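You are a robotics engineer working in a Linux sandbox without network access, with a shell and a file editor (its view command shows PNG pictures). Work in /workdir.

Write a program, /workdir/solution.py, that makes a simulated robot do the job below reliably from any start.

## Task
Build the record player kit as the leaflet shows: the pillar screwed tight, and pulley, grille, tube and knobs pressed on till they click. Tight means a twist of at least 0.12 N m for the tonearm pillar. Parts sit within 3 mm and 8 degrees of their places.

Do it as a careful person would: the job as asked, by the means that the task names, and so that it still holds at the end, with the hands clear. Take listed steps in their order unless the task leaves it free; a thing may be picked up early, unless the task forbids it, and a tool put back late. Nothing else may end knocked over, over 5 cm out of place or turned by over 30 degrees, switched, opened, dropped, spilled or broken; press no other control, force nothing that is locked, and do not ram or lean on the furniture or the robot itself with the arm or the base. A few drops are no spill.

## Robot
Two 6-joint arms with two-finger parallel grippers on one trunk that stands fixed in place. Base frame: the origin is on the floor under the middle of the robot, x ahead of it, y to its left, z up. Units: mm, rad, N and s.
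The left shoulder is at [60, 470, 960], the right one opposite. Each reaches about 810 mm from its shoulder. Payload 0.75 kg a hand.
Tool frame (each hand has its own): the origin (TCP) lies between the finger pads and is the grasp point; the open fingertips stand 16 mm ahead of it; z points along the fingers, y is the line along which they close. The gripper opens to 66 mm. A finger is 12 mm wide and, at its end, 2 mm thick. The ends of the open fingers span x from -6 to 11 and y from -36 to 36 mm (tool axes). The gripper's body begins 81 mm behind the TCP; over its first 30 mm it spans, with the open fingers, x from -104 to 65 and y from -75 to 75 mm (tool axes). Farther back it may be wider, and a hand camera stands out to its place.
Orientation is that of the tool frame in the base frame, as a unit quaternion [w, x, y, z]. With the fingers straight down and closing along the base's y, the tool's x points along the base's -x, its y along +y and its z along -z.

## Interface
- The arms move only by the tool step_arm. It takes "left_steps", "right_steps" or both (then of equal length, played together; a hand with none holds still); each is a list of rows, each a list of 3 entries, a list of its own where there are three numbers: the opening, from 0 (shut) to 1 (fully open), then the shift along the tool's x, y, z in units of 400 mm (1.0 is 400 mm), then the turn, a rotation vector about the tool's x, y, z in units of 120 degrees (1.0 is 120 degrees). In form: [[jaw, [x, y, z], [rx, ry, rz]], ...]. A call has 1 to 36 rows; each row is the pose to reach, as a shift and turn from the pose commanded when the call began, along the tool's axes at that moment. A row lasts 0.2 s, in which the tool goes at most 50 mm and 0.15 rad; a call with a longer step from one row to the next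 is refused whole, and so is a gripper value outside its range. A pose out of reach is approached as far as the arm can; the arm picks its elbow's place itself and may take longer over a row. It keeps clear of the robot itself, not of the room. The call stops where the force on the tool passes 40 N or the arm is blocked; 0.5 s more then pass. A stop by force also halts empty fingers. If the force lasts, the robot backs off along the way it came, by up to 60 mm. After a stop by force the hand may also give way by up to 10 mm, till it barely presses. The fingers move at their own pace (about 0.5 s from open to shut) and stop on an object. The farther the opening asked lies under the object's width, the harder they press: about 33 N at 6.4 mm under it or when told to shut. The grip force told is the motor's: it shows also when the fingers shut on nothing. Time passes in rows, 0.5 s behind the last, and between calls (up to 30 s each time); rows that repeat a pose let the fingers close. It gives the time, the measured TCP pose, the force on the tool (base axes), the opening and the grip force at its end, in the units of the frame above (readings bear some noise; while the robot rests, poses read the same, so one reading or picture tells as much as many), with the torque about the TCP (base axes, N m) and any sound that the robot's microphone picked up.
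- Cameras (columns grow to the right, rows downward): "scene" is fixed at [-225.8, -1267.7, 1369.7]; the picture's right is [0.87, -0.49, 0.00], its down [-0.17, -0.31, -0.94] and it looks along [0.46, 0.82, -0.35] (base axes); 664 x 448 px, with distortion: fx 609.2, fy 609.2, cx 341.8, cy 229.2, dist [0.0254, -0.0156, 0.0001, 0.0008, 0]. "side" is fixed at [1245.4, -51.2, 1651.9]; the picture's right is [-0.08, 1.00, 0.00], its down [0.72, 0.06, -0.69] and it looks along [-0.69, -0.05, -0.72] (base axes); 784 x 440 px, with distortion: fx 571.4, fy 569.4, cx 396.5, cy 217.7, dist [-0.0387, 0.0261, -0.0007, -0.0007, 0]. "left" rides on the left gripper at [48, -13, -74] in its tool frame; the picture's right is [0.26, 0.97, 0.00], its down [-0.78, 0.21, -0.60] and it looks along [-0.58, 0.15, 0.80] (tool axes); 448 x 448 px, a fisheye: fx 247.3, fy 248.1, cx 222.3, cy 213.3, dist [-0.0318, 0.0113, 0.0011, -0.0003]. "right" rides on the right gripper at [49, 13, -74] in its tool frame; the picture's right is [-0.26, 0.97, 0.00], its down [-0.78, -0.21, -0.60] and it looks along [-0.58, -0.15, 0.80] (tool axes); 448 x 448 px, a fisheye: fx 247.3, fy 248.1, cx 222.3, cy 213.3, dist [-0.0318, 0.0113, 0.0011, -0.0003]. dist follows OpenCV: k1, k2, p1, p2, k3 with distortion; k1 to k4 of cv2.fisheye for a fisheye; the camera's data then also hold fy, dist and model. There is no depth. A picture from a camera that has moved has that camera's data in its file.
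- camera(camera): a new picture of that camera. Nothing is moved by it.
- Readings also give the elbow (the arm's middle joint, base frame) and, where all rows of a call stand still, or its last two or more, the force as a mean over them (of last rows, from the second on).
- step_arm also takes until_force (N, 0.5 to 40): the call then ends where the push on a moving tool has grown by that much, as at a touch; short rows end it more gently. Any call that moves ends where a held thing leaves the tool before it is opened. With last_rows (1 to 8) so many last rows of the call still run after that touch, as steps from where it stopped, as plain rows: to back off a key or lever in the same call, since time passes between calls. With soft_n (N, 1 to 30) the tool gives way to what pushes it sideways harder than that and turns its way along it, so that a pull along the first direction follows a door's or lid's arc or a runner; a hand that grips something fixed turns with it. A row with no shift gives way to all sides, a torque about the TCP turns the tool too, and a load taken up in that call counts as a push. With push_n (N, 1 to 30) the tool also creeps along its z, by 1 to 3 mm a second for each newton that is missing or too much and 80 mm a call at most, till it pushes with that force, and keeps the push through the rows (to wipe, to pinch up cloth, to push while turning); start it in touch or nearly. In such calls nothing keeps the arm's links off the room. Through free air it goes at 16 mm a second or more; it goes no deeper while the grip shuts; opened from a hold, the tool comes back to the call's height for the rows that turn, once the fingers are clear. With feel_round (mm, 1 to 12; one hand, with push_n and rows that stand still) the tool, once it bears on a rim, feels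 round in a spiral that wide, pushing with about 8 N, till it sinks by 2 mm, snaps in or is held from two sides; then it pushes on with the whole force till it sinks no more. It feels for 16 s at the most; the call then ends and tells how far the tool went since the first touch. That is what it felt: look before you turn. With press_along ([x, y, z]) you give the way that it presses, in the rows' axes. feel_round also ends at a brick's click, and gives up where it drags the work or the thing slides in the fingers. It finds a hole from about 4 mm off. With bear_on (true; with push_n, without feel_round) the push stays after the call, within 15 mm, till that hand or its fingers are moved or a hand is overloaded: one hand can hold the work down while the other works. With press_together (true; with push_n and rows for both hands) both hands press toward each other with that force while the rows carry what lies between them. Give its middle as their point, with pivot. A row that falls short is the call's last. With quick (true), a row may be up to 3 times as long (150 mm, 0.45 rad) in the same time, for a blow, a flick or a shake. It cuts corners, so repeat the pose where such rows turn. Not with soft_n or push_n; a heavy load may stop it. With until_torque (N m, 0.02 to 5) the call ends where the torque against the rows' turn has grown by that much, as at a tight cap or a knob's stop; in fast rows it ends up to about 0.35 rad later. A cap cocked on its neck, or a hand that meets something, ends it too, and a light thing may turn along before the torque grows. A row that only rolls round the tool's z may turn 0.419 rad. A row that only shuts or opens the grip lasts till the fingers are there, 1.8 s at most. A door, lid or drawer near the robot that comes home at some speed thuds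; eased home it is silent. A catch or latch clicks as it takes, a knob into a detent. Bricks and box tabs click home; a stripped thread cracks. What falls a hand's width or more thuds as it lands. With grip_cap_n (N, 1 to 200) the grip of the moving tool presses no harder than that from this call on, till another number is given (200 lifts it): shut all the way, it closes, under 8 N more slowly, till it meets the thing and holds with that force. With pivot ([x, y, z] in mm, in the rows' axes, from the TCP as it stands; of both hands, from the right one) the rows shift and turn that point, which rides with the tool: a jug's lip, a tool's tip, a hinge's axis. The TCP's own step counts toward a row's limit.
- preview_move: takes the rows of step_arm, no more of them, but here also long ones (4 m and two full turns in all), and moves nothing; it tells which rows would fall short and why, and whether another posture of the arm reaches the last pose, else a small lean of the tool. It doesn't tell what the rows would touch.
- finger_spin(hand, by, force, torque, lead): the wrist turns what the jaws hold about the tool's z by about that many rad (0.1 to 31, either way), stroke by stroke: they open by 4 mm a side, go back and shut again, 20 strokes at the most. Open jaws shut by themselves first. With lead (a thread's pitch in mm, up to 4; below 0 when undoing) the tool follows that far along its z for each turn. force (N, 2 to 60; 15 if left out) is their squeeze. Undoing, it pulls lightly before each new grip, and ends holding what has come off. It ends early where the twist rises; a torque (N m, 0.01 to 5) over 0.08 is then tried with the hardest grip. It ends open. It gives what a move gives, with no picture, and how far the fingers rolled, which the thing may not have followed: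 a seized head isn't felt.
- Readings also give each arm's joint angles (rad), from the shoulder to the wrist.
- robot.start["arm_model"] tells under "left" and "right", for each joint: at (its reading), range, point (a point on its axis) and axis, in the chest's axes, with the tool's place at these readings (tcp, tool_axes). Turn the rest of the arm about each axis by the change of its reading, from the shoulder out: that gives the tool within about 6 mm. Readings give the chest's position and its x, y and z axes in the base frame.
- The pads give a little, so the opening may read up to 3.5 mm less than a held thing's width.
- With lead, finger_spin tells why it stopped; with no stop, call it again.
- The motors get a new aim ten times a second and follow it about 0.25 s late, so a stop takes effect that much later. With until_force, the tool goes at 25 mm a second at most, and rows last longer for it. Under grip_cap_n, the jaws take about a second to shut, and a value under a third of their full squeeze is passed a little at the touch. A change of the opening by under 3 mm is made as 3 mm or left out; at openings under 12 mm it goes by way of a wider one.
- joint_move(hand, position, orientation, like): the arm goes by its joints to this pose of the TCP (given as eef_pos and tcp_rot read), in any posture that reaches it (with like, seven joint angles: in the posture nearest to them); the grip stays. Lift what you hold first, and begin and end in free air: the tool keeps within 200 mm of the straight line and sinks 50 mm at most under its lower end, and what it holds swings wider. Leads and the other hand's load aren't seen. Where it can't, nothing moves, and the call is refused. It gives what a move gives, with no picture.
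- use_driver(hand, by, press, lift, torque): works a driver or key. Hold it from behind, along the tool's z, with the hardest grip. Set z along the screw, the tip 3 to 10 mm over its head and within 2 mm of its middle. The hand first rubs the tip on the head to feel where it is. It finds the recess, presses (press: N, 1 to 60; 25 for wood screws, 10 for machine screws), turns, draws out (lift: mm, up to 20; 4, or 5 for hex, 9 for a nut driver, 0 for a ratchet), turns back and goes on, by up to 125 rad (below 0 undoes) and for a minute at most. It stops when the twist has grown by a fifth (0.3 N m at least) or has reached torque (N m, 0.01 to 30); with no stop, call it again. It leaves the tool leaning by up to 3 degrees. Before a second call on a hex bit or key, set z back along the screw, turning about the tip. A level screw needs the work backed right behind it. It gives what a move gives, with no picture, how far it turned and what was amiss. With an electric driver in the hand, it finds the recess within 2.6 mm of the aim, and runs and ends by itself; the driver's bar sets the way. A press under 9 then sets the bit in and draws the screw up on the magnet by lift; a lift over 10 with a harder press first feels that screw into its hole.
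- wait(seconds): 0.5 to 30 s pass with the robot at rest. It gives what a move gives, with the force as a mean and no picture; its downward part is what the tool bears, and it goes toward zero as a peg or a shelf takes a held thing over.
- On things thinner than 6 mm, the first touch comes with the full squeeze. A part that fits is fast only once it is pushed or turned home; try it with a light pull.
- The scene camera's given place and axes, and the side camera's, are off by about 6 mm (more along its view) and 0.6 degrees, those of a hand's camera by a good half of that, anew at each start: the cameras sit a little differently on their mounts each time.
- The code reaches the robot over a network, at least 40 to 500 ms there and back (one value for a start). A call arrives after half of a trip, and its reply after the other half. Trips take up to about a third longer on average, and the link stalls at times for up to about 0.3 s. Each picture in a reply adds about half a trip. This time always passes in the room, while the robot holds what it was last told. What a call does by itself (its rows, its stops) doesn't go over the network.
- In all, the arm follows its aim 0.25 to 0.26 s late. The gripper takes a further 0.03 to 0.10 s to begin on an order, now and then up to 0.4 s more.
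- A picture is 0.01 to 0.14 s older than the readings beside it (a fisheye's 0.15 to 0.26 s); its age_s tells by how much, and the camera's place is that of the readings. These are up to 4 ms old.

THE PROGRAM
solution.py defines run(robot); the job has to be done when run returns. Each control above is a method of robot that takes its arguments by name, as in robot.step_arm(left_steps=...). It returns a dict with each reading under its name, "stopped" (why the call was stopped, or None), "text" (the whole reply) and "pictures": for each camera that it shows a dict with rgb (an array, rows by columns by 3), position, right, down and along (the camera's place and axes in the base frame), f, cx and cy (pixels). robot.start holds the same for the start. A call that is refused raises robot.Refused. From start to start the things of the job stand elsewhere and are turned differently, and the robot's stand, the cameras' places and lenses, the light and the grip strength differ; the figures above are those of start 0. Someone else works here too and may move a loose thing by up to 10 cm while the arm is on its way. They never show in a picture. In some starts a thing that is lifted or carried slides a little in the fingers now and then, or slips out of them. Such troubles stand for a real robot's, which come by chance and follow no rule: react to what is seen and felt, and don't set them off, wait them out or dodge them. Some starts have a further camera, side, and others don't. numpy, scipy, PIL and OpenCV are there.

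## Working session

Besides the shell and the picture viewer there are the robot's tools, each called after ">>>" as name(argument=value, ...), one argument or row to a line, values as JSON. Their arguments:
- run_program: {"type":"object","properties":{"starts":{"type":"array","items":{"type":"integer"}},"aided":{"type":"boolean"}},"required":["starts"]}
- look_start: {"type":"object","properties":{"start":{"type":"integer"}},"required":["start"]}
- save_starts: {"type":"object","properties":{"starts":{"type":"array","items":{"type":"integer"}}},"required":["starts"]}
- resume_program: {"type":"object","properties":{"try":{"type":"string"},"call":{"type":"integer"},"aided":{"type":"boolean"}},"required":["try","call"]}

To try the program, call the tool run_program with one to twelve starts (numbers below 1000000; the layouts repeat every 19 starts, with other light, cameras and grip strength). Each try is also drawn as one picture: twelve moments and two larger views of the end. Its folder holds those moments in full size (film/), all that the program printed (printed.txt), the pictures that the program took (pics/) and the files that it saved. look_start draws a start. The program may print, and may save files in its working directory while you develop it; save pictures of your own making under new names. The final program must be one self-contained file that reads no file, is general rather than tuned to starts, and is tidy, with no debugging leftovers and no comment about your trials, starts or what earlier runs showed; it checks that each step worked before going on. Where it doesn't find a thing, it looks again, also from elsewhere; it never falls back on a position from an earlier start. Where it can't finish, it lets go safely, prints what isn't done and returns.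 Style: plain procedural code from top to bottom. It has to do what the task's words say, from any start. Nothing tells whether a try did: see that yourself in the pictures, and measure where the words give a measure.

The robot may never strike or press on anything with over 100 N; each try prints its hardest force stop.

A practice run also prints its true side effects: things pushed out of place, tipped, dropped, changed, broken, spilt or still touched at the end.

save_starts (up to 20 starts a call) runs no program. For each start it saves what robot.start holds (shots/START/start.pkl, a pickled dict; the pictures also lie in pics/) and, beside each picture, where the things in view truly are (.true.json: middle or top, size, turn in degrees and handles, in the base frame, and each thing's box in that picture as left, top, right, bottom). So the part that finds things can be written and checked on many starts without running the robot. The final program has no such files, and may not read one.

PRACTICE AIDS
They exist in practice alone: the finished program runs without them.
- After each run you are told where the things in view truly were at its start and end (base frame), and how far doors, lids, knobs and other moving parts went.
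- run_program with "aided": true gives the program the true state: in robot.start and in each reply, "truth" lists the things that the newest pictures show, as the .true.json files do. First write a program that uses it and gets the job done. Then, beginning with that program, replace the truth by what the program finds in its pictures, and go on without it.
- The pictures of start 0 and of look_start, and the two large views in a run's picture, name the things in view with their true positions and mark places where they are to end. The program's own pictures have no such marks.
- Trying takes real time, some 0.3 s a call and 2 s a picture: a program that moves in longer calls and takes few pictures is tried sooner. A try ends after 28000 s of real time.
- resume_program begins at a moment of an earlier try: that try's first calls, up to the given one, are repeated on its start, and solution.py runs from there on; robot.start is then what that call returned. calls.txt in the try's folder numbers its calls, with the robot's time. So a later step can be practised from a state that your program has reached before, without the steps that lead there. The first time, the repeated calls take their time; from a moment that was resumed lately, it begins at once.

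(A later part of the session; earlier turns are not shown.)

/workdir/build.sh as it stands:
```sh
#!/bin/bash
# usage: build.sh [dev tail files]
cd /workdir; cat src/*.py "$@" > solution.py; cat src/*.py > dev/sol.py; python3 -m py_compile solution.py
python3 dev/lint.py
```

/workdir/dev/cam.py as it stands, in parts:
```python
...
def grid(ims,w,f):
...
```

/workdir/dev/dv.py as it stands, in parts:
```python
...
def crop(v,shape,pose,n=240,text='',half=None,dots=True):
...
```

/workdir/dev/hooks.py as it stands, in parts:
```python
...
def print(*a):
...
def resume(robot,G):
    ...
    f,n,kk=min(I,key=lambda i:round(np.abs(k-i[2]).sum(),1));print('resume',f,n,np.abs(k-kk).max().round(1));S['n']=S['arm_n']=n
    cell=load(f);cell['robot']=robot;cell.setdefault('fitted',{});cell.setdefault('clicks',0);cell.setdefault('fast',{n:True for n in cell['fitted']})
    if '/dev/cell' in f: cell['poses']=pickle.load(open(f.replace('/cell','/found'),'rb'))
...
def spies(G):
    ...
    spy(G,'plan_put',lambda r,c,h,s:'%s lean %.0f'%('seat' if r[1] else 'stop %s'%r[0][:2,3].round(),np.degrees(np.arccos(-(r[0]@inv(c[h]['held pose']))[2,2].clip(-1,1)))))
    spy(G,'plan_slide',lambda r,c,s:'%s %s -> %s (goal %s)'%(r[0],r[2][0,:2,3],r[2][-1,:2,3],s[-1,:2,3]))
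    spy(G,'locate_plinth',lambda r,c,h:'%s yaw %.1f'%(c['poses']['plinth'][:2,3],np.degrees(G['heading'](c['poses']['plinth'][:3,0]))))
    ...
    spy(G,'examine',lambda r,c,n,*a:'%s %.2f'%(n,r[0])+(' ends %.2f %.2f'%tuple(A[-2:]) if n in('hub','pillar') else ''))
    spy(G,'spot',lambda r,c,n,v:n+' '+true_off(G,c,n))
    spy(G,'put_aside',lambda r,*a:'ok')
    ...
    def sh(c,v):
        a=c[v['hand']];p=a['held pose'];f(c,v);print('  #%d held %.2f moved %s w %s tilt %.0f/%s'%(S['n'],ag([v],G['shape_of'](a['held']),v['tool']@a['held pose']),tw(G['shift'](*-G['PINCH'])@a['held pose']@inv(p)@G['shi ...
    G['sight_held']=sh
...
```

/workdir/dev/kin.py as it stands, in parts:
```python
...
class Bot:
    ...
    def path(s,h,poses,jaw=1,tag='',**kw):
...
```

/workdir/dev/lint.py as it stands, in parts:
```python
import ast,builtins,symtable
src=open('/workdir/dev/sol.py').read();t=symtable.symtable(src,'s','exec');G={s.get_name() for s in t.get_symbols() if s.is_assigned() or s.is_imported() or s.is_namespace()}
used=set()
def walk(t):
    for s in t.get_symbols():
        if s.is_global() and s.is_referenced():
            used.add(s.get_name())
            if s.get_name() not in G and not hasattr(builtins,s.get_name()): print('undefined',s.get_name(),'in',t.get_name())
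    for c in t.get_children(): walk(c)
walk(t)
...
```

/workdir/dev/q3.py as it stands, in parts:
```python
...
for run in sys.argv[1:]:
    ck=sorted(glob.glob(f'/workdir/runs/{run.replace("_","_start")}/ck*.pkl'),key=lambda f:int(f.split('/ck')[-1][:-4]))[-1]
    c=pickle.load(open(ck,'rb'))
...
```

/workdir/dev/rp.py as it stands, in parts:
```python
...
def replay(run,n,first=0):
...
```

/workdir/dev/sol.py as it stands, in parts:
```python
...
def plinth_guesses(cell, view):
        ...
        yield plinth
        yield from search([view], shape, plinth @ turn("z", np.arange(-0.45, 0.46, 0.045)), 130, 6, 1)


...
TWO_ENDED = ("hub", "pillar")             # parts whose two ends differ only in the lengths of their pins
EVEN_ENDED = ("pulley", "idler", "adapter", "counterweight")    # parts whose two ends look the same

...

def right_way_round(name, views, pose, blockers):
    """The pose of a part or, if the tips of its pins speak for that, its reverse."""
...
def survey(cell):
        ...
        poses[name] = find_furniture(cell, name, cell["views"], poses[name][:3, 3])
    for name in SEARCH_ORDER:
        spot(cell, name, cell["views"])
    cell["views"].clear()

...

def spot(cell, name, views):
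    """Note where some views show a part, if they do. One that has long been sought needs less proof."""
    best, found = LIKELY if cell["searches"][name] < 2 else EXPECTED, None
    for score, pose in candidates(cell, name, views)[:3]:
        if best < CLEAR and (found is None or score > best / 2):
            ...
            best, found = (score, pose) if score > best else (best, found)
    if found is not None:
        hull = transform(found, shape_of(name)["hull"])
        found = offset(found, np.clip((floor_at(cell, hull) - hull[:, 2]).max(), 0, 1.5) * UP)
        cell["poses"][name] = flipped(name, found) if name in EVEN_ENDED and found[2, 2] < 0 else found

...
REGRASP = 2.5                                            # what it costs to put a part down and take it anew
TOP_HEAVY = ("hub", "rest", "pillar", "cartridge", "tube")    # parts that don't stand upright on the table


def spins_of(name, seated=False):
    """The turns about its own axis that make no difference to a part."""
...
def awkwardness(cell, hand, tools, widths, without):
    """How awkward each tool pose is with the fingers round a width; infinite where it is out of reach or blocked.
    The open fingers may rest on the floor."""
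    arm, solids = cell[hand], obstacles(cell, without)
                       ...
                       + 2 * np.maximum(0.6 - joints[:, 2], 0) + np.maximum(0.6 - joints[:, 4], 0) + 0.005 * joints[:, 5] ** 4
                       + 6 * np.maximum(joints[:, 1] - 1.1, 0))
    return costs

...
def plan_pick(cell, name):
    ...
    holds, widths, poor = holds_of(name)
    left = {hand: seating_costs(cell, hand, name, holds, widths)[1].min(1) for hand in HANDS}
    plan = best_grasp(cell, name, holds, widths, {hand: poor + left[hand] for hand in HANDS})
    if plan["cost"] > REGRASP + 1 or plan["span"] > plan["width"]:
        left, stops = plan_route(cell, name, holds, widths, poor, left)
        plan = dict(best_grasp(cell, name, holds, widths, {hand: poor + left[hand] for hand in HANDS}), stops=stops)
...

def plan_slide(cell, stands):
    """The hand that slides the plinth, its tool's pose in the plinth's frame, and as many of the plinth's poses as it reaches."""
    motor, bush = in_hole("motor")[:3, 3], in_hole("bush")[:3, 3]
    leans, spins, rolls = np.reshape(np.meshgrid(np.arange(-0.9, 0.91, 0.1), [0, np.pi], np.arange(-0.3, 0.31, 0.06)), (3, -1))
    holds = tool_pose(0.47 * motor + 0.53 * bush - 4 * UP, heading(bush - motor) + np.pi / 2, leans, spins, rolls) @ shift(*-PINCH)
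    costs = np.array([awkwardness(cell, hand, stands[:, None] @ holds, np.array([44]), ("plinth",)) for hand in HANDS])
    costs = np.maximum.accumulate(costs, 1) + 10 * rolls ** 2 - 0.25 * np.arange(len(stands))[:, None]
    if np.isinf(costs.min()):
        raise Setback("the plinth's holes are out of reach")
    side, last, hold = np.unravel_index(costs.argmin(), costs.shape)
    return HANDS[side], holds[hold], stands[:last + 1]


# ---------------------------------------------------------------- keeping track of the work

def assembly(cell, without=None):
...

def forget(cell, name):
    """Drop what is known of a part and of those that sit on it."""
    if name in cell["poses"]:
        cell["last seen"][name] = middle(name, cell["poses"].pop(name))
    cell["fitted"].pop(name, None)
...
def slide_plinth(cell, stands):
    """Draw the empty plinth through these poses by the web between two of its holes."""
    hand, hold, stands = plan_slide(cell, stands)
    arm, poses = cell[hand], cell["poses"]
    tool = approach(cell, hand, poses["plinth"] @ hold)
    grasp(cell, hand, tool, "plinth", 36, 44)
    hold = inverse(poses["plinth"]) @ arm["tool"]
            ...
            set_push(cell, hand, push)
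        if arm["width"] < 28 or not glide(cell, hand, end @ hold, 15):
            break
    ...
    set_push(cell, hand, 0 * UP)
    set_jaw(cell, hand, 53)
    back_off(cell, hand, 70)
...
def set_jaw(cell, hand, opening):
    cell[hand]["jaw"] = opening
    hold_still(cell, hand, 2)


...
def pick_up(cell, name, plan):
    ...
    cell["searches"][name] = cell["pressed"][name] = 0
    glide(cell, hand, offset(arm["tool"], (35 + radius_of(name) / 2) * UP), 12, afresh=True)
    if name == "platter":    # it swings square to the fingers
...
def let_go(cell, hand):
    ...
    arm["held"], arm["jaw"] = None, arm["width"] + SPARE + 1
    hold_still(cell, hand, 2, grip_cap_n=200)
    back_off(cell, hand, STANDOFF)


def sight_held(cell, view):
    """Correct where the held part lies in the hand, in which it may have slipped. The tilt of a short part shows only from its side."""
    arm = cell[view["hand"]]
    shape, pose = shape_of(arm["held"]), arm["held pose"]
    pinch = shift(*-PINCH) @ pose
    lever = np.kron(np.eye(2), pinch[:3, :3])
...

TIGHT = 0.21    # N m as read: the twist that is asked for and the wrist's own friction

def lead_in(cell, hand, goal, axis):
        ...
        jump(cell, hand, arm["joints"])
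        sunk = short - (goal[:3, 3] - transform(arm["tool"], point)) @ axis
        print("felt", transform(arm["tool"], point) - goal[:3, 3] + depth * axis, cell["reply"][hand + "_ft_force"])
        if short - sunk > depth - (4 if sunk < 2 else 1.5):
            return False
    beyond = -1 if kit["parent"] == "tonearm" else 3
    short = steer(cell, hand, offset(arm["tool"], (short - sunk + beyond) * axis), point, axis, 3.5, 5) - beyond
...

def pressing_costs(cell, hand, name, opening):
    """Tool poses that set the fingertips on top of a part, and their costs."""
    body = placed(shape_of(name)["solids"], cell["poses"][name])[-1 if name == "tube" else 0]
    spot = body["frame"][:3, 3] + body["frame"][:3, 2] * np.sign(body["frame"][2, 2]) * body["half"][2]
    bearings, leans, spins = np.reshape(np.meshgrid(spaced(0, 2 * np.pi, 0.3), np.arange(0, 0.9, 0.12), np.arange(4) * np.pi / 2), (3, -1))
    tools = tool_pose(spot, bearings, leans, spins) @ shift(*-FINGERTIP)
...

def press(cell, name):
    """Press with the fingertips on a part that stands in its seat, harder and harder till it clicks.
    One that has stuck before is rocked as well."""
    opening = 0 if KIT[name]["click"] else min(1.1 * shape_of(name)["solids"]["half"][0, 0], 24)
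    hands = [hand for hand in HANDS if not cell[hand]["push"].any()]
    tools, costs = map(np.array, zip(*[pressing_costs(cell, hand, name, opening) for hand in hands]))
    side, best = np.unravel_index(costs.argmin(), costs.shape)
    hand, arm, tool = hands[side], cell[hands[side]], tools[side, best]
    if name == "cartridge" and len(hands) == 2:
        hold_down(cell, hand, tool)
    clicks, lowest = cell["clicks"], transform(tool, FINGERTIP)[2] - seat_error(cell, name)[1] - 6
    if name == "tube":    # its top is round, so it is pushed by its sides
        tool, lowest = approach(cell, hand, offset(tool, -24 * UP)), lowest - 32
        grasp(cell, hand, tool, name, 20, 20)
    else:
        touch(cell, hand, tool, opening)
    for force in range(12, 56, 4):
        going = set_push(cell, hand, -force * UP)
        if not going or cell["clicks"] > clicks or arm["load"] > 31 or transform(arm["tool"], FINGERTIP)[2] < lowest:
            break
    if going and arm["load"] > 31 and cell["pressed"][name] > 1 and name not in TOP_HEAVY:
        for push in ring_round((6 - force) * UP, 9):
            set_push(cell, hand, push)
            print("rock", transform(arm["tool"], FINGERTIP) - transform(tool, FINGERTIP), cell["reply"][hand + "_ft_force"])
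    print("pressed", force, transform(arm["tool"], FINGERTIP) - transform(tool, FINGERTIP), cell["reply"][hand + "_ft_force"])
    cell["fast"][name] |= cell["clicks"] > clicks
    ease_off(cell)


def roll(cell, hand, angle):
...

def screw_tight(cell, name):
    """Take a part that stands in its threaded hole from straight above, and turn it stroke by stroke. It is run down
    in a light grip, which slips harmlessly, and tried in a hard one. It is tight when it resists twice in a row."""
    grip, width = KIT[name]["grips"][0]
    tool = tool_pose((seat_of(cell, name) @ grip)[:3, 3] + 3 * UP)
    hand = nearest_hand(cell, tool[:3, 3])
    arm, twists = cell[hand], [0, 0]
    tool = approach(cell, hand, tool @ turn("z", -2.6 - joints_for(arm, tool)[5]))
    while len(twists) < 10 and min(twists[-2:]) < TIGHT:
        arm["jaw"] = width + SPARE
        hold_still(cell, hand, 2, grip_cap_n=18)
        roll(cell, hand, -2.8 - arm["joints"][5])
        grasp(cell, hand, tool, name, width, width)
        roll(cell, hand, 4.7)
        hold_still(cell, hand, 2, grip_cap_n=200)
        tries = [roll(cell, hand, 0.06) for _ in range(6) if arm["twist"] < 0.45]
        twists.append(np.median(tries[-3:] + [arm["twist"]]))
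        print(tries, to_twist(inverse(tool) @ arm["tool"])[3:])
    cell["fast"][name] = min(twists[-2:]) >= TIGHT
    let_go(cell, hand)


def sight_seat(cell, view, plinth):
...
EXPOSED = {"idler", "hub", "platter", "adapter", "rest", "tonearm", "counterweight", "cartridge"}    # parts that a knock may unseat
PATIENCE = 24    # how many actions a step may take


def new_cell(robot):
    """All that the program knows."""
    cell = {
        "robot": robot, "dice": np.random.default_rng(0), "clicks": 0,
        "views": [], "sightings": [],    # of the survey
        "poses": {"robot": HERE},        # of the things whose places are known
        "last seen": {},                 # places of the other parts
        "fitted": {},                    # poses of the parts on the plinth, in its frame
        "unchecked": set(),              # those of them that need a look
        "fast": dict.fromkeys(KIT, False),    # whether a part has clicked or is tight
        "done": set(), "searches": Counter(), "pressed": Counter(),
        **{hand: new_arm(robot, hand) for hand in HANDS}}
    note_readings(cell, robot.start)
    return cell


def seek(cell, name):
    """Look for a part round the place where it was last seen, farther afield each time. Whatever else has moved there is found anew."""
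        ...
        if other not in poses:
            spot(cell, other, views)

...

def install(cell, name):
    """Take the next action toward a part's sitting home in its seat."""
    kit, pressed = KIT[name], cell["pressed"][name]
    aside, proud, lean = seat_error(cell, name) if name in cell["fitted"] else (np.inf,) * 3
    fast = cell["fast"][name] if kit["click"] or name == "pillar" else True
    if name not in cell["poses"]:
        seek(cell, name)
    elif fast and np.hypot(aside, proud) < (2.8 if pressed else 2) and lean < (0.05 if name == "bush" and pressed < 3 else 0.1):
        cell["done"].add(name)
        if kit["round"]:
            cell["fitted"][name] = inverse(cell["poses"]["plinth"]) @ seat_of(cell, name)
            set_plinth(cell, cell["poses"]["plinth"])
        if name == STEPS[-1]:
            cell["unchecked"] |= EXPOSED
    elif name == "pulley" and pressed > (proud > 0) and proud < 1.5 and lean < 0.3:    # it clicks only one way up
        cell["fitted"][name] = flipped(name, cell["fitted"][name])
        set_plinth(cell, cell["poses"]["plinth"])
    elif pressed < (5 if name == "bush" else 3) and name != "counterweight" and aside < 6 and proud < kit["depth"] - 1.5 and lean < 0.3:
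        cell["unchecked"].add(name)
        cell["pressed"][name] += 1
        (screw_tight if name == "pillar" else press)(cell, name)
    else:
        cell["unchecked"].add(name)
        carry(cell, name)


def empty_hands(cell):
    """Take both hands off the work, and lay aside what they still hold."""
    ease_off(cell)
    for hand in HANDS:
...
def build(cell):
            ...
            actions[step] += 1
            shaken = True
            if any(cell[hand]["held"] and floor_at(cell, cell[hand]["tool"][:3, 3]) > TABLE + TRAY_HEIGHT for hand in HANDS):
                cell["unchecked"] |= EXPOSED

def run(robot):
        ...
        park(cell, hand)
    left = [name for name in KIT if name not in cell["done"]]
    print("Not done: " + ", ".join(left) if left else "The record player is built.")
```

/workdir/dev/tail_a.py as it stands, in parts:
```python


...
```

View /workdir/v/a.png

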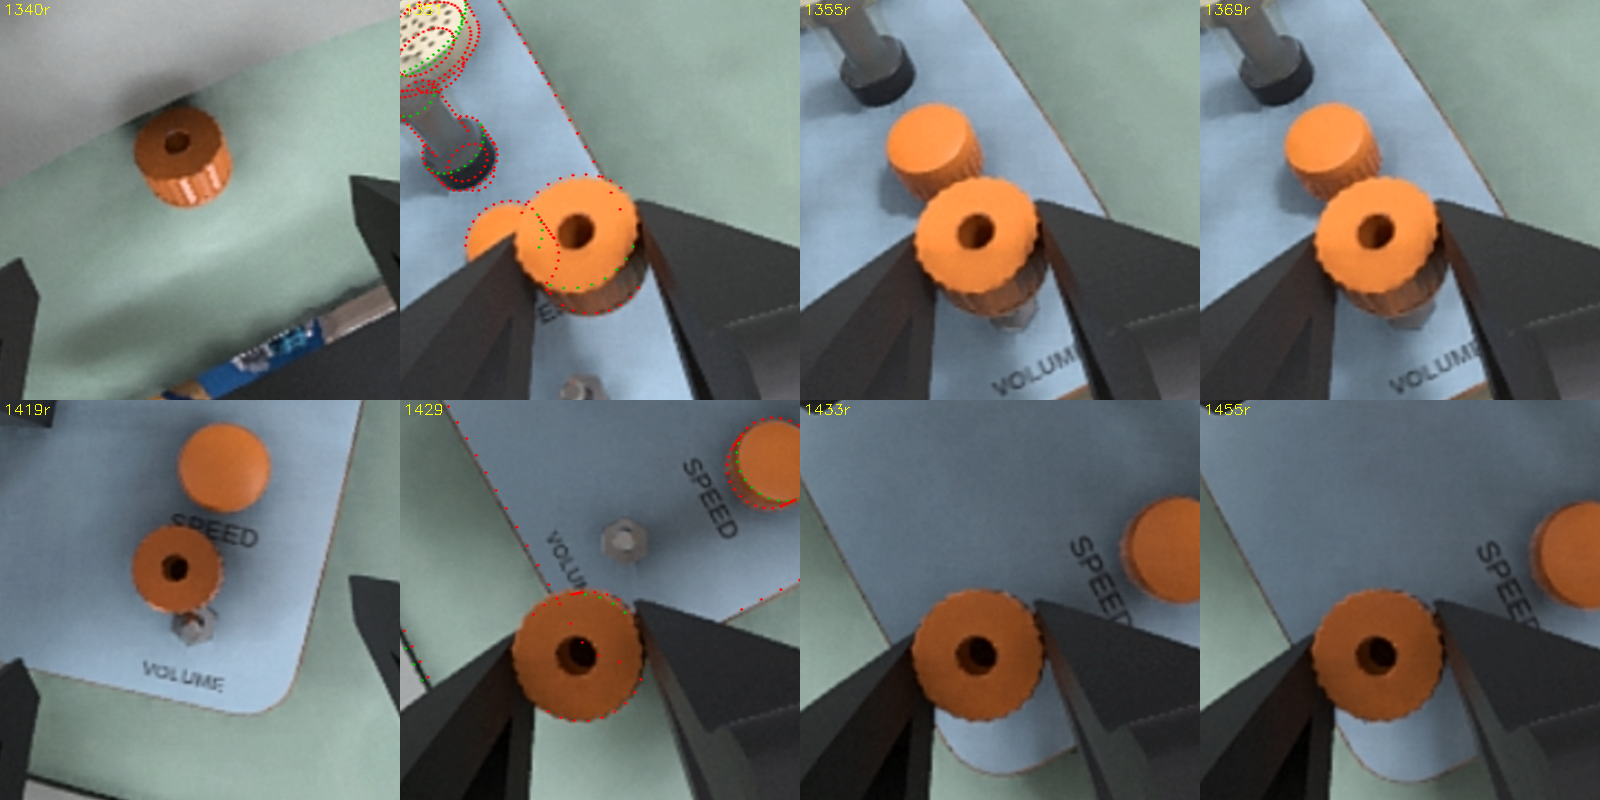

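```bash
cd /workdir; cp -r src src_039; cat ed.py; cat > /tmp/e1.py <<'E'
import sys;sys.path.insert(0,'/workdir')
from ed import *
# --- knob ends
fn('right_way_round','''def bore_shown(views, pose, blockers):
    """How strongly the views show a dark bore in the middle of a knob's underside."""
    points, proof = transform(pose, np.vstack([ring_round(0 * UP, 1), ring_round(0 * UP, 7)])), 0.0
    for view in views:
        eye, pixels = view["pose"][:3, 3], project(view, points)
        if sample(view["free"], pixels).all() and not hidden(blockers, eye, points).any():
            bore, face = np.median(sample(view["rgb"], pixels)[:, 0].reshape(2, -1), 1)
            proof += max(unit(pose[:3, 3] - eye) @ pose[:3, 2] - 0.25, 0) * np.clip(0.8 - bore / face, -0.2, 0.2)
    return proof


def right_way_round(name, views, pose, blockers):
    """The pose of a part or its reverse, if its bore or the tips of its pins speak for that."""
    if name in KNOBS:
        return max(pose, flipped(name, pose), key=lambda way: bore_shown(views, way, blockers))
    if name not in TWO_ENDED:
        return pose
    edges = SHAPES[name]["edges"]
    heights = edges["point"][:, 2]
    tips = dict(SHAPES[name], edges=edges[(heights < heights.min() + 3) | (heights > heights.max() - 3.5)])
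    return max(pose, flipped(name, pose), key=lambda way: agreement(views, tips, way, blockers) * (1 + 0.12 * way[2, 2]))
''')
rep('45','''EVEN_ENDED = (''','''KNOBS = ("knob 1", "knob 2")              # and those whose ends differ only by a bore
EVEN_ENDED = (''')
E
python3 /tmp/e1.py; ./build.sh dev/tail_a.py; cd dev; export OMP_NUM_THREADS=1; cat > t13.py <<'E'
from rp import *
import re
ims=[]
for d in sorted(glob.glob('/workdir/runs/039*')):
    run='039_'+d.split('start')[1];ck=sorted(glob.glob(d+'/ck*.pkl'),key=lambda f:int(f.split('/ck')[-1][:-4]))[1];n=int(ck.split('/ck')[-1][:-4])
    c0=pickle.load(open(ck,'rb'));c,V,T=replay(run,130)
    for k in KNOBS:
        p=c0['poses'][k];o=near(obstacles(c0,(k,)),middle(k,p),150);B=best_views(V,middle(k,p),14,4,o);f=flipped(k,p)
        s=[bore_shown(x,w,o) for x in (B,V) for w in (p,f)]
        print(run,k,'tilt %.0f'%np.degrees(np.arccos(p[2,2].clip(-1,1))),np.array(s),'FLIP' if s[3]>s[2] else '')
        b=max(V,key=lambda v:abs(bore_shown([v],p,o)-bore_shown([v],f,o))/length(v['pose'][:3,3]-p[:3,3]))
        ims.append(crop(b,shape_of(k),p if s[3]<=s[2] else f,150,run[4:]+(' F' if s[3]>s[2] else '')))
grid(ims,8,'/workdir/v/a.png')
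E
rm ../v/a.png; python3 t13.py
```

```text
def rep(f,a,b,n=1):
    f='/workdir/src/'+f if not f.startswith('/') else f
    import glob;f=glob.glob(f+'*')[0]
    s=open(f).read();assert s.count(a)>=1,('missing',a[:60]);assert n==0 or s.count(a)==n,('many',s.count(a),a[:60]);open(f,'w').write(s.replace(a,b))
def fn(name,new):
    """replace top-level def by name in any src file"""
    import glob,re
    for f in sorted(glob.glob('/workdir/src/*.py')):
        s=open(f).read();m=re.search(r'^def '+name+r'\(.*?(?=\n\n\n|\Z)',s,re.S|re.M)
        if m:
            t=s[:m.start()]+new.strip('\n')+s[m.end():] if new.strip() else s[:m.start()-3]+s[m.end():]
            open(f,'w').write(t.rstrip('\n')+'\n');return
    raise KeyError(name)
039_1918 knob 1 tilt 0 [ 0.  -0.5  0.  -1.3] 
039_1918 knob 2 tilt 0 [ 0.  -0.5  0.  -1.1] 
039_5700 knob 1 tilt 88 [0.  0.1 0.  0.1] FLIP
039_5700 knob 2 tilt 30 [ 0.  -0.3  0.  -0.7] 
039_5701 knob 1 tilt 2 [ 0.  -0.5  0.  -1.1] 
039_5701 knob 2 tilt 1 [ 0.  -0.4  0.  -0.8] 
039_5702 knob 1 tilt 0 [ 0.  -0.5  0.  -1.3] 
039_5702 knob 2 tilt 89 [ 0.  -0.1  0.  -0.1] 
039_5703 knob 1 tilt 0 [ 0.  -0.4  0.  -1.2] 
039_5703 knob 2 tilt 0 [ 0.  -0.5  0.  -1.5] 
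039_5704 knob 1 tilt 18 [ 0.  -0.4  0.  -1.2] 
039_5704 knob 2 tilt 0 [ 0.  -0.5  0.  -1.7] 
039_5705 knob 1 tilt 0 [ 0.  -0.5  0.  -1.1] 
039_5705 knob 2 tilt 0 [ 0.  -0.5  0.  -1.5] 
039_5706 knob 1 tilt 0 [ 0.  -0.5  0.  -1.6] 
039_5706 knob 2 tilt 0 [ 0.  -0.5  0.  -0.9] 
039_5707 knob 1 tilt 22 [ 0.  -0.4  0.  -1.1] 
039_5707 knob 2 tilt 0 [ 0.  -0.5  0.  -1.6] 
039_5709 knob 1 tilt 0 [ 0.  -0.5  0.  -1.2] 
039_5709 knob 2 tilt 0 [ 0.  -0.5  0.  -1.1] 
039_5713 knob 1 tilt 0 [ 0.  -0.4  0.  -1.6] 
039_5713 knob 2 tilt 0 [ 0.  -0.4  0.  -1. ] 
039_5716 knob 1 tilt 2 [ 0.  -0.5  0.  -1.7] 
039_5716 knob 2 tilt 0 [ 0.  -0.5  0.  -0.8] 
```

View /workdir/v/a.png

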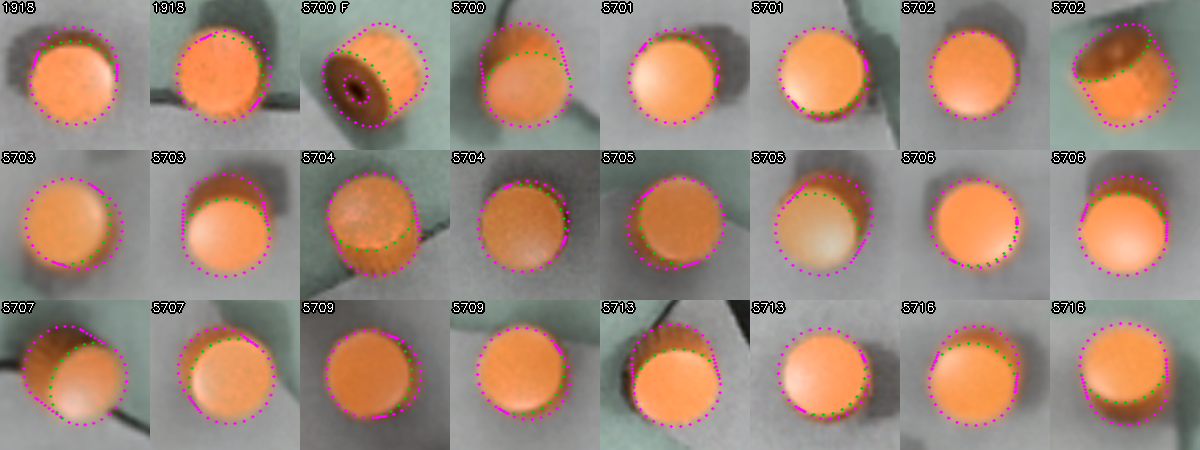

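```bash
cd /workdir; cat > /tmp/e2.py <<'E'
import sys;sys.path.insert(0,'/workdir')
from ed import *
fn('bore_shown','''def bore_shown(views, pose, blockers):
    """How strongly the views speak for a bore in a knob's underside, or against it. A bore may look dark or bright."""
    points, proof = transform(pose, np.vstack([ring_round(0 * UP, 2), ring_round(0 * UP, 6.5)])), 0.0
    for view in views:
        eye, pixels = view["pose"][:3, 3], project(view, points)
        if sample(view["free"], pixels).all() and not hidden(blockers, eye, points).any():
            bore, face = sample(view["rgb"], pixels)[:, 0].reshape(2, -1)
            contrast = np.abs(bore / np.median(face) - 1).mean()
            proof += max(unit(pose[:3, 3] - eye) @ pose[:3, 2] - 0.25, 0) * min(contrast - 0.1, 0.2)
    return proof
''')
rep('50','''    if found is not None:
        hull =''','''    if found is not None:
        if name in KNOBS:
            found = right_way_round(name, views, found, obstacles(cell))
        hull =''')
rep('50','''def spot(cell, name, views):
    """Note where some views show a part, if they do. One that has long been sought needs less proof."""
    best, found = LIKELY if cell["searches"][name] < 2 else EXPECTED, None
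''','''def spot(cell, name, views, least):
    """Note where some views show a part, if they do so with some least score."""
    best, found = least, None
''')
rep('50','''    for name in SEARCH_ORDER:
        spot(cell, name, cell["views"])
''','''    for least, name in itertools.product((1.5 * LIKELY, LIKELY), SEARCH_ORDER):
        if name not in poses:
            spot(cell, name, cell["views"], least)
''')
rep('90','''            spot(cell, other, views)''','''            spot(cell, other, views, LIKELY if cell["searches"][other] < 2 else EXPECTED)''')
rep('40','np.arange(-0.45, 0.46, 0.045)','np.arange(-0.63, 0.64, 0.045)')
# --- planning
rep('60','''    The open fingers may rest on the floor."""''','''    The open fingers may rest on the floor. Poses like one that has just failed count as awkward too."""''')
rep('60','''                       + 6 * np.maximum(joints[:, 1] - 1.1, 0))
    return costs''','''                       + np.interp(joints[:, 1], [1.1, 1.15, 1.2], [0, 0.3, 2]))
    for failed in cell["failed"]:
        costs += 1.5 * np.exp(-np.sum(((tools - failed) / [0.42, 0.42, 0.42, 120]) ** 2, (-1, -2)))
    return costs''')
rep('60','''    left = {hand: seating_costs(cell, hand, name, holds, widths)[1].min(1) for hand in HANDS}
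''','''    left = {hand: seating_costs(cell, hand, name, holds, widths)[1].min(1) for hand in HANDS}
    if name == "platter":    # it may swing square to the fingers
        left = {hand: np.maximum(costs, costs[poor.argmin()]) for hand, costs in left.items()}
''')
fn('plan_slide','''def plan_slide(cell, stands):
    """The hand that slides the plinth, its tool's pose in the plinth's frame, the width of the web that it
    holds, and as many of the plinth's poses as it reaches."""
    webs, leans, spins, rolls = np.reshape(np.meshgrid(range(len(WEBS)), np.arange(-0.9, 0.91, 0.1), [0, np.pi], np.arange(-0.3, 0.31, 0.06)), (4, -1))
    x, y, across, widths = WEBS[webs.astype(int)].T
    holds = tool_pose(np.c_[x, y, 0 * x - 4], across + np.pi / 2, leans, spins, rolls) @ shift(*-PINCH)
    way = unit(transform(inverse(stands[0]), stands[-1, :3, 3]))
    costs = np.array([awkwardness(cell, hand, stands[:, None] @ holds, np.array([WEB_SPAN]), ("plinth",)) for hand in HANDS])
    costs = (np.maximum.accumulate(costs, 1) + 3 * leans ** 2 + 10 * rolls ** 2 + np.abs(x * way[1] - y * way[0]) / 60
             - 0.25 * np.arange(len(stands))[:, None])
    if np.isinf(costs.min()):
        raise Setback("the plinth's holes are out of reach")
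    side, last, hold = np.unravel_index(costs.argmin(), costs.shape)
    return HANDS[side], holds[hold], widths[hold], stands[:last + 1]
''')
rep('60','''    # parts that don't stand upright on the table
''','''    # parts that don't stand upright on the table
WEBS = np.array([(-78.5, -16.9, 0.624, 36), (-136, -36, 0, 31), (141, 72, 0, 24), (112, 101, np.pi / 2, 24)])
WEB_SPAN = 44.0    # the plinth is held by a web beside a hole: its place, the heading across it, and its width
''')
rep('70','''by the web between two of its holes."""
    hand, hold, stands =''','''by a web beside one of its holes."""
    hand, hold, width, stands =''')
rep('70','''"plinth", 36, 44)''','''"plinth", width, WEB_SPAN)''')
rep('70','''arm["width"] < 28 or''','''arm["width"] < width - 8 or''')
rep('70','''    set_jaw(cell, hand, 53)''','''    set_jaw(cell, hand, arm["width"] + SPARE + 4)''')
# --- handling
rep('70','''    forget(cell, name)
    if agreement([view], shape, seen, others) < EXPECTED:
        raise Setback(f"the {name} is not where it was")
''','''    threaded = name == "counterweight" and name in cell["fitted"] and seat_error(cell, name)[0] < 6
    forget(cell, name)
    if agreement([view], shape, seen, others) < EXPECTED:
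        raise Setback(f"the {name} is not where it was")
''')
rep('70','''    glide(cell, hand, offset(arm["tool"], (35 +''','''    if threaded:
        glide(cell, hand, offset(arm["tool"], 32 * seat_of(cell, name)[:3, 2]), 6)
    glide(cell, hand, offset(arm["tool"], (35 +''')
rep('70','''        sunk = short - (goal[:3, 3] - transform(arm["tool"], point)) @ axis
''','''        miss = goal[:3, 3] - transform(arm["tool"], point)
        sunk = short - miss @ axis
''')
rep('70','''        if short - sunk > depth - (4 if sunk < 2 else 1.5):''','''        if short - sunk > depth - (4 if sunk < 2 else 1.5) or length(np.cross(miss, axis)) > 8:''')
rep('70','''beyond = -1 if kit''','''beyond = 0 if kit''')
rep('70','''    sight_held(cell, view)
    seat = sight_seat(cell, view, plinth)
    travel(''','''    sight_held(cell, view)
    if name in KNOBS and bore_shown([view], view["tool"] @ flipped(name, arm["held pose"]), NO_SOLIDS) > 0.05:
        raise Setback(f"the {name} is upside down")
    seat = sight_seat(cell, view, plinth)
    travel(''')
rep('70','''def pressing_costs(cell, hand, name, opening):
    """Tool poses that set the fingertips on top of a part, and their costs."""''','''def pressing_costs(cell, hand, name, opening, beside=0.0):
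    """Tool poses that set the fingertips on top of a part, at its middle or beside it, and their costs."""''')
rep('70','''* body["half"][2]
    bearings''','''* body["half"][2] + beside
    bearings''')
fn('press','''def press(cell, name):
    """Press with the fingertips on a part that stands in its seat, harder and harder till it clicks or the force
    is at its limit. A bush that stays cocked is pressed at one side after another."""
    tries = cell["pressed"][name]
    beside = 8 * level(2.1 * tries) * (name == "bush" and 2 < tries < 6)
    opening = 0 if KIT[name]["click"] or beside.any() else min(1.1 * shape_of(name)["solids"]["half"][0, 0], 24)
    hands = [hand for hand in HANDS if not cell[hand]["push"].any()]
    tools, costs = map(np.array, zip(*[pressing_costs(cell, hand, name, opening, beside) for hand in hands]))
    side, best = np.unravel_index(costs.argmin(), costs.shape)
    hand, arm, tool = hands[side], cell[hands[side]], tools[side, best]
    if name == "cartridge" and len(hands) == 2:
        hold_down(cell, hand, tool)
    clicks, lowest = cell["clicks"], transform(tool, FINGERTIP)[2] - seat_error(cell, name)[1] - 6
    if name == "tube":    # its top is round, so it is pushed by its sides
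        tool, lowest = approach(cell, hand, offset(tool, -24 * UP)), lowest - 32
        grasp(cell, hand, tool, name, 20, 20)
    else:
        touch(cell, hand, tool, opening)
    force, start = 8, transform(arm["tool"], FINGERTIP)
    for _ in range(14 if KIT[name]["click"] or name == "bush" else 7):
        force += 4 * (arm["load"] < 31)
        going, tip = set_push(cell, hand, -force * UP), transform(arm["tool"], FINGERTIP)
        if not going or cell["clicks"] > clicks or tip[2] < lowest or length((tip - start)[:2]) > 9:
            break
    print("pressed", force, transform(arm["tool"], FINGERTIP) - transform(tool, FINGERTIP), cell["reply"][hand + "_ft_force"])
    cell["fast"][name] |= cell["clicks"] > clicks
    cell["failed"].append(tool)
    ease_off(cell)
''')
fn('screw_tight','''def screw_tight(cell, name):
    """Take a part that stands in its threaded hole from straight above, and turn it stroke by stroke till it
    has resisted twice. A stroke slows down where the twist rises, and ends before slipping fingers can wander."""
    grip, width = KIT[name]["grips"][0]
    tool = tool_pose((seat_of(cell, name) @ grip)[:3, 3] + 3 * UP)
    hand = nearest_hand(cell, tool[:3, 3])
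    arm, resisted = cell[hand], 0
    tool = approach(cell, hand, tool @ turn("z", -2.6 - joints_for(arm, tool)[5]))
    for _ in range(7):
        grasp(cell, hand, tool, name, width, width)
        start, twists = transform(arm["tool"], PINCH * UP), [0]
        while resisted < 2 and arm["joints"][5] < 2.1 and len(twists) < 20 and length(transform(arm["tool"], PINCH * UP) - start) < 4:
            twists.append(roll(cell, hand, 0.06 if max(twists[-3:]) > SNUG else 0.4))
            resisted += twists[-1] > TIGHT
        print(twists, to_twist(inverse(tool) @ arm["tool"])[3:], transform(arm["tool"], PINCH * UP) - start)
        if resisted >= 2:
            break
        set_jaw(cell, hand, width + 2 * SPARE)
        roll(cell, hand, -2.8 - arm["joints"][5])
    cell["fast"][name] = resisted >= 2
    let_go(cell, hand)
''')
rep('70','''TIGHT = 0.21    # N m as read: the twist that is asked for and the wrist's own friction''','''SNUG = 0.17     # N m as read: a little more than the wrist's own friction
TIGHT = 0.26    # that friction and the twist that is asked for''')
rep('70','''    hold_still(cell, hand, 2, grip_cap_n=200)
    back_off''','''    hold_still(cell, hand, 2)
    back_off''')
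fn('install','''def install(cell, name):
    """Take the next action toward a part's sitting home in its seat."""
    kit, pressed = KIT[name], cell["pressed"][name]
    aside, proud, lean = seat_error(cell, name) if name in cell["fitted"] else (np.inf,) * 3
    entered = aside < 6 and proud < kit["depth"] - 1.5 and lean < 0.3
    leeway = 1.3 if name == "bush" and pressed < 4 else 2.8 if pressed or name == "counterweight" else 2
    home = (cell["fast"][name] or not (kit["click"] or name == "pillar")) and np.hypot(aside, proud) < 2.8 and proud < leeway and lean < 0.12
    if name not in cell["poses"]:
        seek(cell, name)
    elif home or entered and pressed >= STUCK_AFTER.get(name, np.inf):
        cell["done"].add(name)
        cell["failed"].clear()
        cell["amiss"][name] = not home
        if home and kit["round"]:
            cell["fitted"][name] = inverse(cell["poses"]["plinth"]) @ seat_of(cell, name)
            set_plinth(cell, cell["poses"]["plinth"])
        if name == STEPS[-1]:
            cell["unchecked"] |= EXPOSED
    elif name == "pulley" and pressed > 1 + (proud > 0) and proud < 1.5 and lean < 0.3:    # it clicks only one way up
        cell["fitted"][name] = flipped(name, cell["fitted"][name])
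        set_plinth(cell, cell["poses"]["plinth"])
    elif entered and pressed < STUCK_AFTER.get(name, 3) and name != "counterweight":
        cell["unchecked"].add(name)
        cell["pressed"][name] += 1
        (screw_tight if name == "pillar" else press)(cell, name)
    else:
        cell["unchecked"].add(name)
        carry(cell, name)
''')
rep('90','pressed > 1 + (proud > 0)','pressed > (proud > 0)')
rep('90','''PATIENCE = 24    # how many actions a step may take''','''STUCK_AFTER = {"bush": 6, "pillar": 3}    # after so many tries these parts are left as they are, since they don't come out again
PATIENCE = 24                             # how many actions a step may take''')
fn('new_cell','''def new_cell(robot):
    """All that the program knows."""
    cell = {
        "robot": robot, "dice": np.random.default_rng(0), "clicks": 0,
        "views": [], "sightings": [],    # of the survey
        "poses": {"robot": HERE},        # of the things whose places are known
        "last seen": {},                 # places of the other parts
        "fitted": {},                    # poses of the parts on the plinth, in its frame
        "unchecked": set(),              # those of them that need a look
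        "fast": Counter(),               # whether a part has clicked or is tight
        "amiss": {},                     # whether a part was left short of its place
        "failed": [],                    # tool poses that haven't served in the present step
        "done": set(), "searches": Counter(), "pressed": Counter(),
        **{hand: new_arm(robot, hand) for hand in HANDS}}
    note_readings(cell, robot.start)
    return cell
''')
rep('90','''            shaken = True
''','''            shaken = True
            cell["failed"] += [cell[hand]["tool"] for hand in HANDS if not cell[hand]["parked"]]
''')
rep('90','''if name not in cell["done"]]
    print''','''if name not in cell["done"] or cell["amiss"][name]]
    print''')
rep('/workdir/dev/hooks.py','''cell.setdefault('clicks',0);''','''cell.setdefault('clicks',0);cell.setdefault('failed',[]);cell.setdefault('amiss',{});''')
rep('/workdir/dev/hooks.py','''(r[0],r[2][0,:2,3],r[2][-1,:2,3],s[-1,:2,3])''','''(r[0]+' web %s lean %.0f'%(r[1][:2,3].round(),np.degrees(np.arccos(-r[1][2,2].clip(-1,1)))),r[3][0,:2,3],r[3][-1,:2,3],s[-1,:2,3])''')
rep('/workdir/dev/hooks.py','''lambda r,c,n,v:n+' '+true_off''','''lambda r,c,n,v,l:n+' '+true_off''')
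E
python3 /tmp/e2.py; ./build.sh dev/tail_a.py; cd dev; export OMP_NUM_THREADS=1; python3 t13.py | grep -v "tilt [012] "; cat > t14.py <<'E'
from rp import *
for d in sorted(glob.glob('/workdir/runs/039*')):
    ck=sorted(glob.glob(d+'/ck*.pkl'),key=lambda f:int(f.split('/ck')[-1][:-4]))[1];c=hooks.load(ck);c['failed']=[];t=time.time()
    st=plan_way(c)[0];h,hold,w,s=plan_slide(c,st);print(d[-4:],ck.split('/')[-1],'yaw %.0f'%np.degrees(heading(st[0,:3,0])),h,hold[:2,3].round(),'lean %.0f'%np.degrees(np.arccos(-hold[2,2].clip(-1,1))),len(s),len(st),'%.1fs'%(time.time()-t))
for n in (1351,1429,1275,1537):
    v,c,T=get('039_5702',n);a=c[v['hand']];sight_held(c,v);print(n,bore_shown([v],v['tool']@flipped('knob 1',a['held pose']),NO_SOLIDS))
E
python3 t14.py; grep "^==" ../runs/039_start5709/log.txt | grep -A3 "pillar" | head; grep "^==" ../runs/039_start5706/log.txt | head -3;  grep "^==" ../runs/039_start1918/log.txt | head -3
```

```text
039_5700 knob 1 tilt 88 [0.  0.1 0.  0.4] FLIP
039_5700 knob 2 tilt 30 [ 0.  -0.1  0.  -0.2] 
039_5702 knob 2 tilt 89 [ 0.  0.  0. -0.] 
039_5704 knob 1 tilt 18 [ 0.  -0.1  0.  -0.4] 
039_5707 knob 1 tilt 22 [ 0.  -0.2  0.  -0.4] 
1918 ck206.pkl yaw 176 right [110. 101.] lean 0 8 8 0.7s
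5700 ck191.pkl yaw -90 left [-80. -15.] lean 0 12 12 1.1s
5701 ck181.pkl yaw -90 left [-78. -21.] lean 12 12 12 1.1s
5702 ck182.pkl yaw 3 left [-78. -17.] lean 11 12 12 1.0s
5703 ck168.pkl yaw -93 left [-77. -22.] lean 15 12 12 1.0s
5704 ck157.pkl yaw -169 left [-78. -18.] lean 23 8 8 0.6s
5705 ck254.pkl yaw -91 left [-80. -15.] lean 0 12 12 1.0s
5706 ck166.pkl yaw 165 right [110. 101.] lean 0 8 8 0.7s
5707 ck166.pkl yaw -174 left [-77. -19.] lean 29 8 8 0.6s
5709 ck183.pkl yaw 79 right [-79. -16.] lean 23 10 10 1.0s
5713 ck167.pkl yaw -90 left [-78. -21.] lean 12 12 12 1.0s
5716 ck170.pkl yaw -90 left [-77. -20.] lean 7 12 12 1.1s
1351 0.12680306510257303
1429 0.0
1275 0.016319524079611777
1537 -0.027347653832661335
== pillar: call 711, clock 1083, cpu 95, real 1452
== pillar: call 720, clock 1094, cpu 96, real 1462
== pillar: call 837, clock 1252, cpu 97, real 1788
== pillar: call 838, clock 1253, cpu 97, real 1789
== pillar: call 847, clock 1267, cpu 98, real 1801
== pillar: call 902, clock 1340, cpu 99, real 1957
== pillar: call 903, clock 1341, cpu 99, real 1959
== pillar: call 912, clock 1356, cpu 100, real 1974
== pillar: call 950, clock 1409, cpu 101, real 2106
== pillar: call 951, clock 1410, cpu 101, real 2109
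== survey: call 2, clock 4, cpu 0, real 3
== plinth: call 166, clock 302, cpu 95, real 664
== plinth: call 184, clock 328, cpu 95, real 685
== survey: call 2, clock 4, cpu 0, real 3
== plinth: call 206, clock 360, cpu 98, real 685
== plinth: call 221, clock 383, cpu 98, real 702
```

```bash
cd /workdir/dev; export OMP_NUM_THREADS=1; cat > t14.py <<'E'
from rp import *
W=sol.WEBS.copy()
for d in ('1918/ck206','5706/ck166','5704/ck157'):
  c=hooks.load('/workdir/runs/039_start'+d+'.pkl');c['failed']=[];st=plan_way(c)[0]
  for i in range(4):
    sol.WEBS=W[i:i+1]
    try: h,hold,w,s=plan_slide(c,st)
    except Setback: continue
    print(d,h,hold[:2,3].round(),'lean %.0f'%np.degrees(np.arccos(-hold[2,2].clip(-1,1))),len(s),len(st),awkwardness(c,h,s@hold,np.array([44]),('plinth',)))
v,c,T=get('039_5702',1429);a=c[v['hand']];sight_held(c,v);p=v['tool']@flipped('knob 1',a['held pose'])
px=project(v,transform(p,np.vstack([ring_round(0 * UP, 2), ring_round(0 * UP, 6.5)])));print(sample(v['free'],px).T,px.mean(0),p[2,2])
E
python3 t14.py
```

```text
1918/ck206 left [-74. -19.] lean 42 7 8 [1.3 0.7 0.7 0.8 0.8 0.8 0.8]
1918/ck206 right [141.  70.] lean 0 5 8 [0. 0. 0. 0. 0.]
1918/ck206 right [110. 101.] lean 0 8 8 [0. 0. 0. 0. 0. 0. 0. 0.]
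5706/ck166 right [-79. -11.] lean 24 8 8 [0.4 0.2 0.2 0.2 0.2 0.2 0.3 0.3]
5706/ck166 right [-134.  -27.] lean 52 7 8 [1.2 1.  1.1 1.1 1.1 1.1 1.1]
5706/ck166 right [141.  70.] lean 0 5 8 [0. 0. 0. 0. 0.]
5706/ck166 right [110. 101.] lean 0 8 8 [0. 0. 0. 0. 0. 0. 0. 0.]
5704/ck157 left [-78. -18.] lean 23 8 8 [0.2 0.2 0.2 0.2 0.2 0.2 0.2 0.2]
5704/ck157 left [-134.  -39.] lean 30 8 8 [0.5 0.3 0.3 0.3 0.4 0.4 0.5 0.4]
5704/ck157 right [140.  70.] lean 3 8 8 [0. 0. 0. 0. 0. 0. 0. 0.]
5704/ck157 right [110. 101.] lean 0 8 8 [0. 0. 0. 0. 0. 0. 0. 0.]
[1 1 1 1 1 1 1 1 1 1 0 1 1 1 1 1] [211.5 184.9] -0.9998592797994337
```

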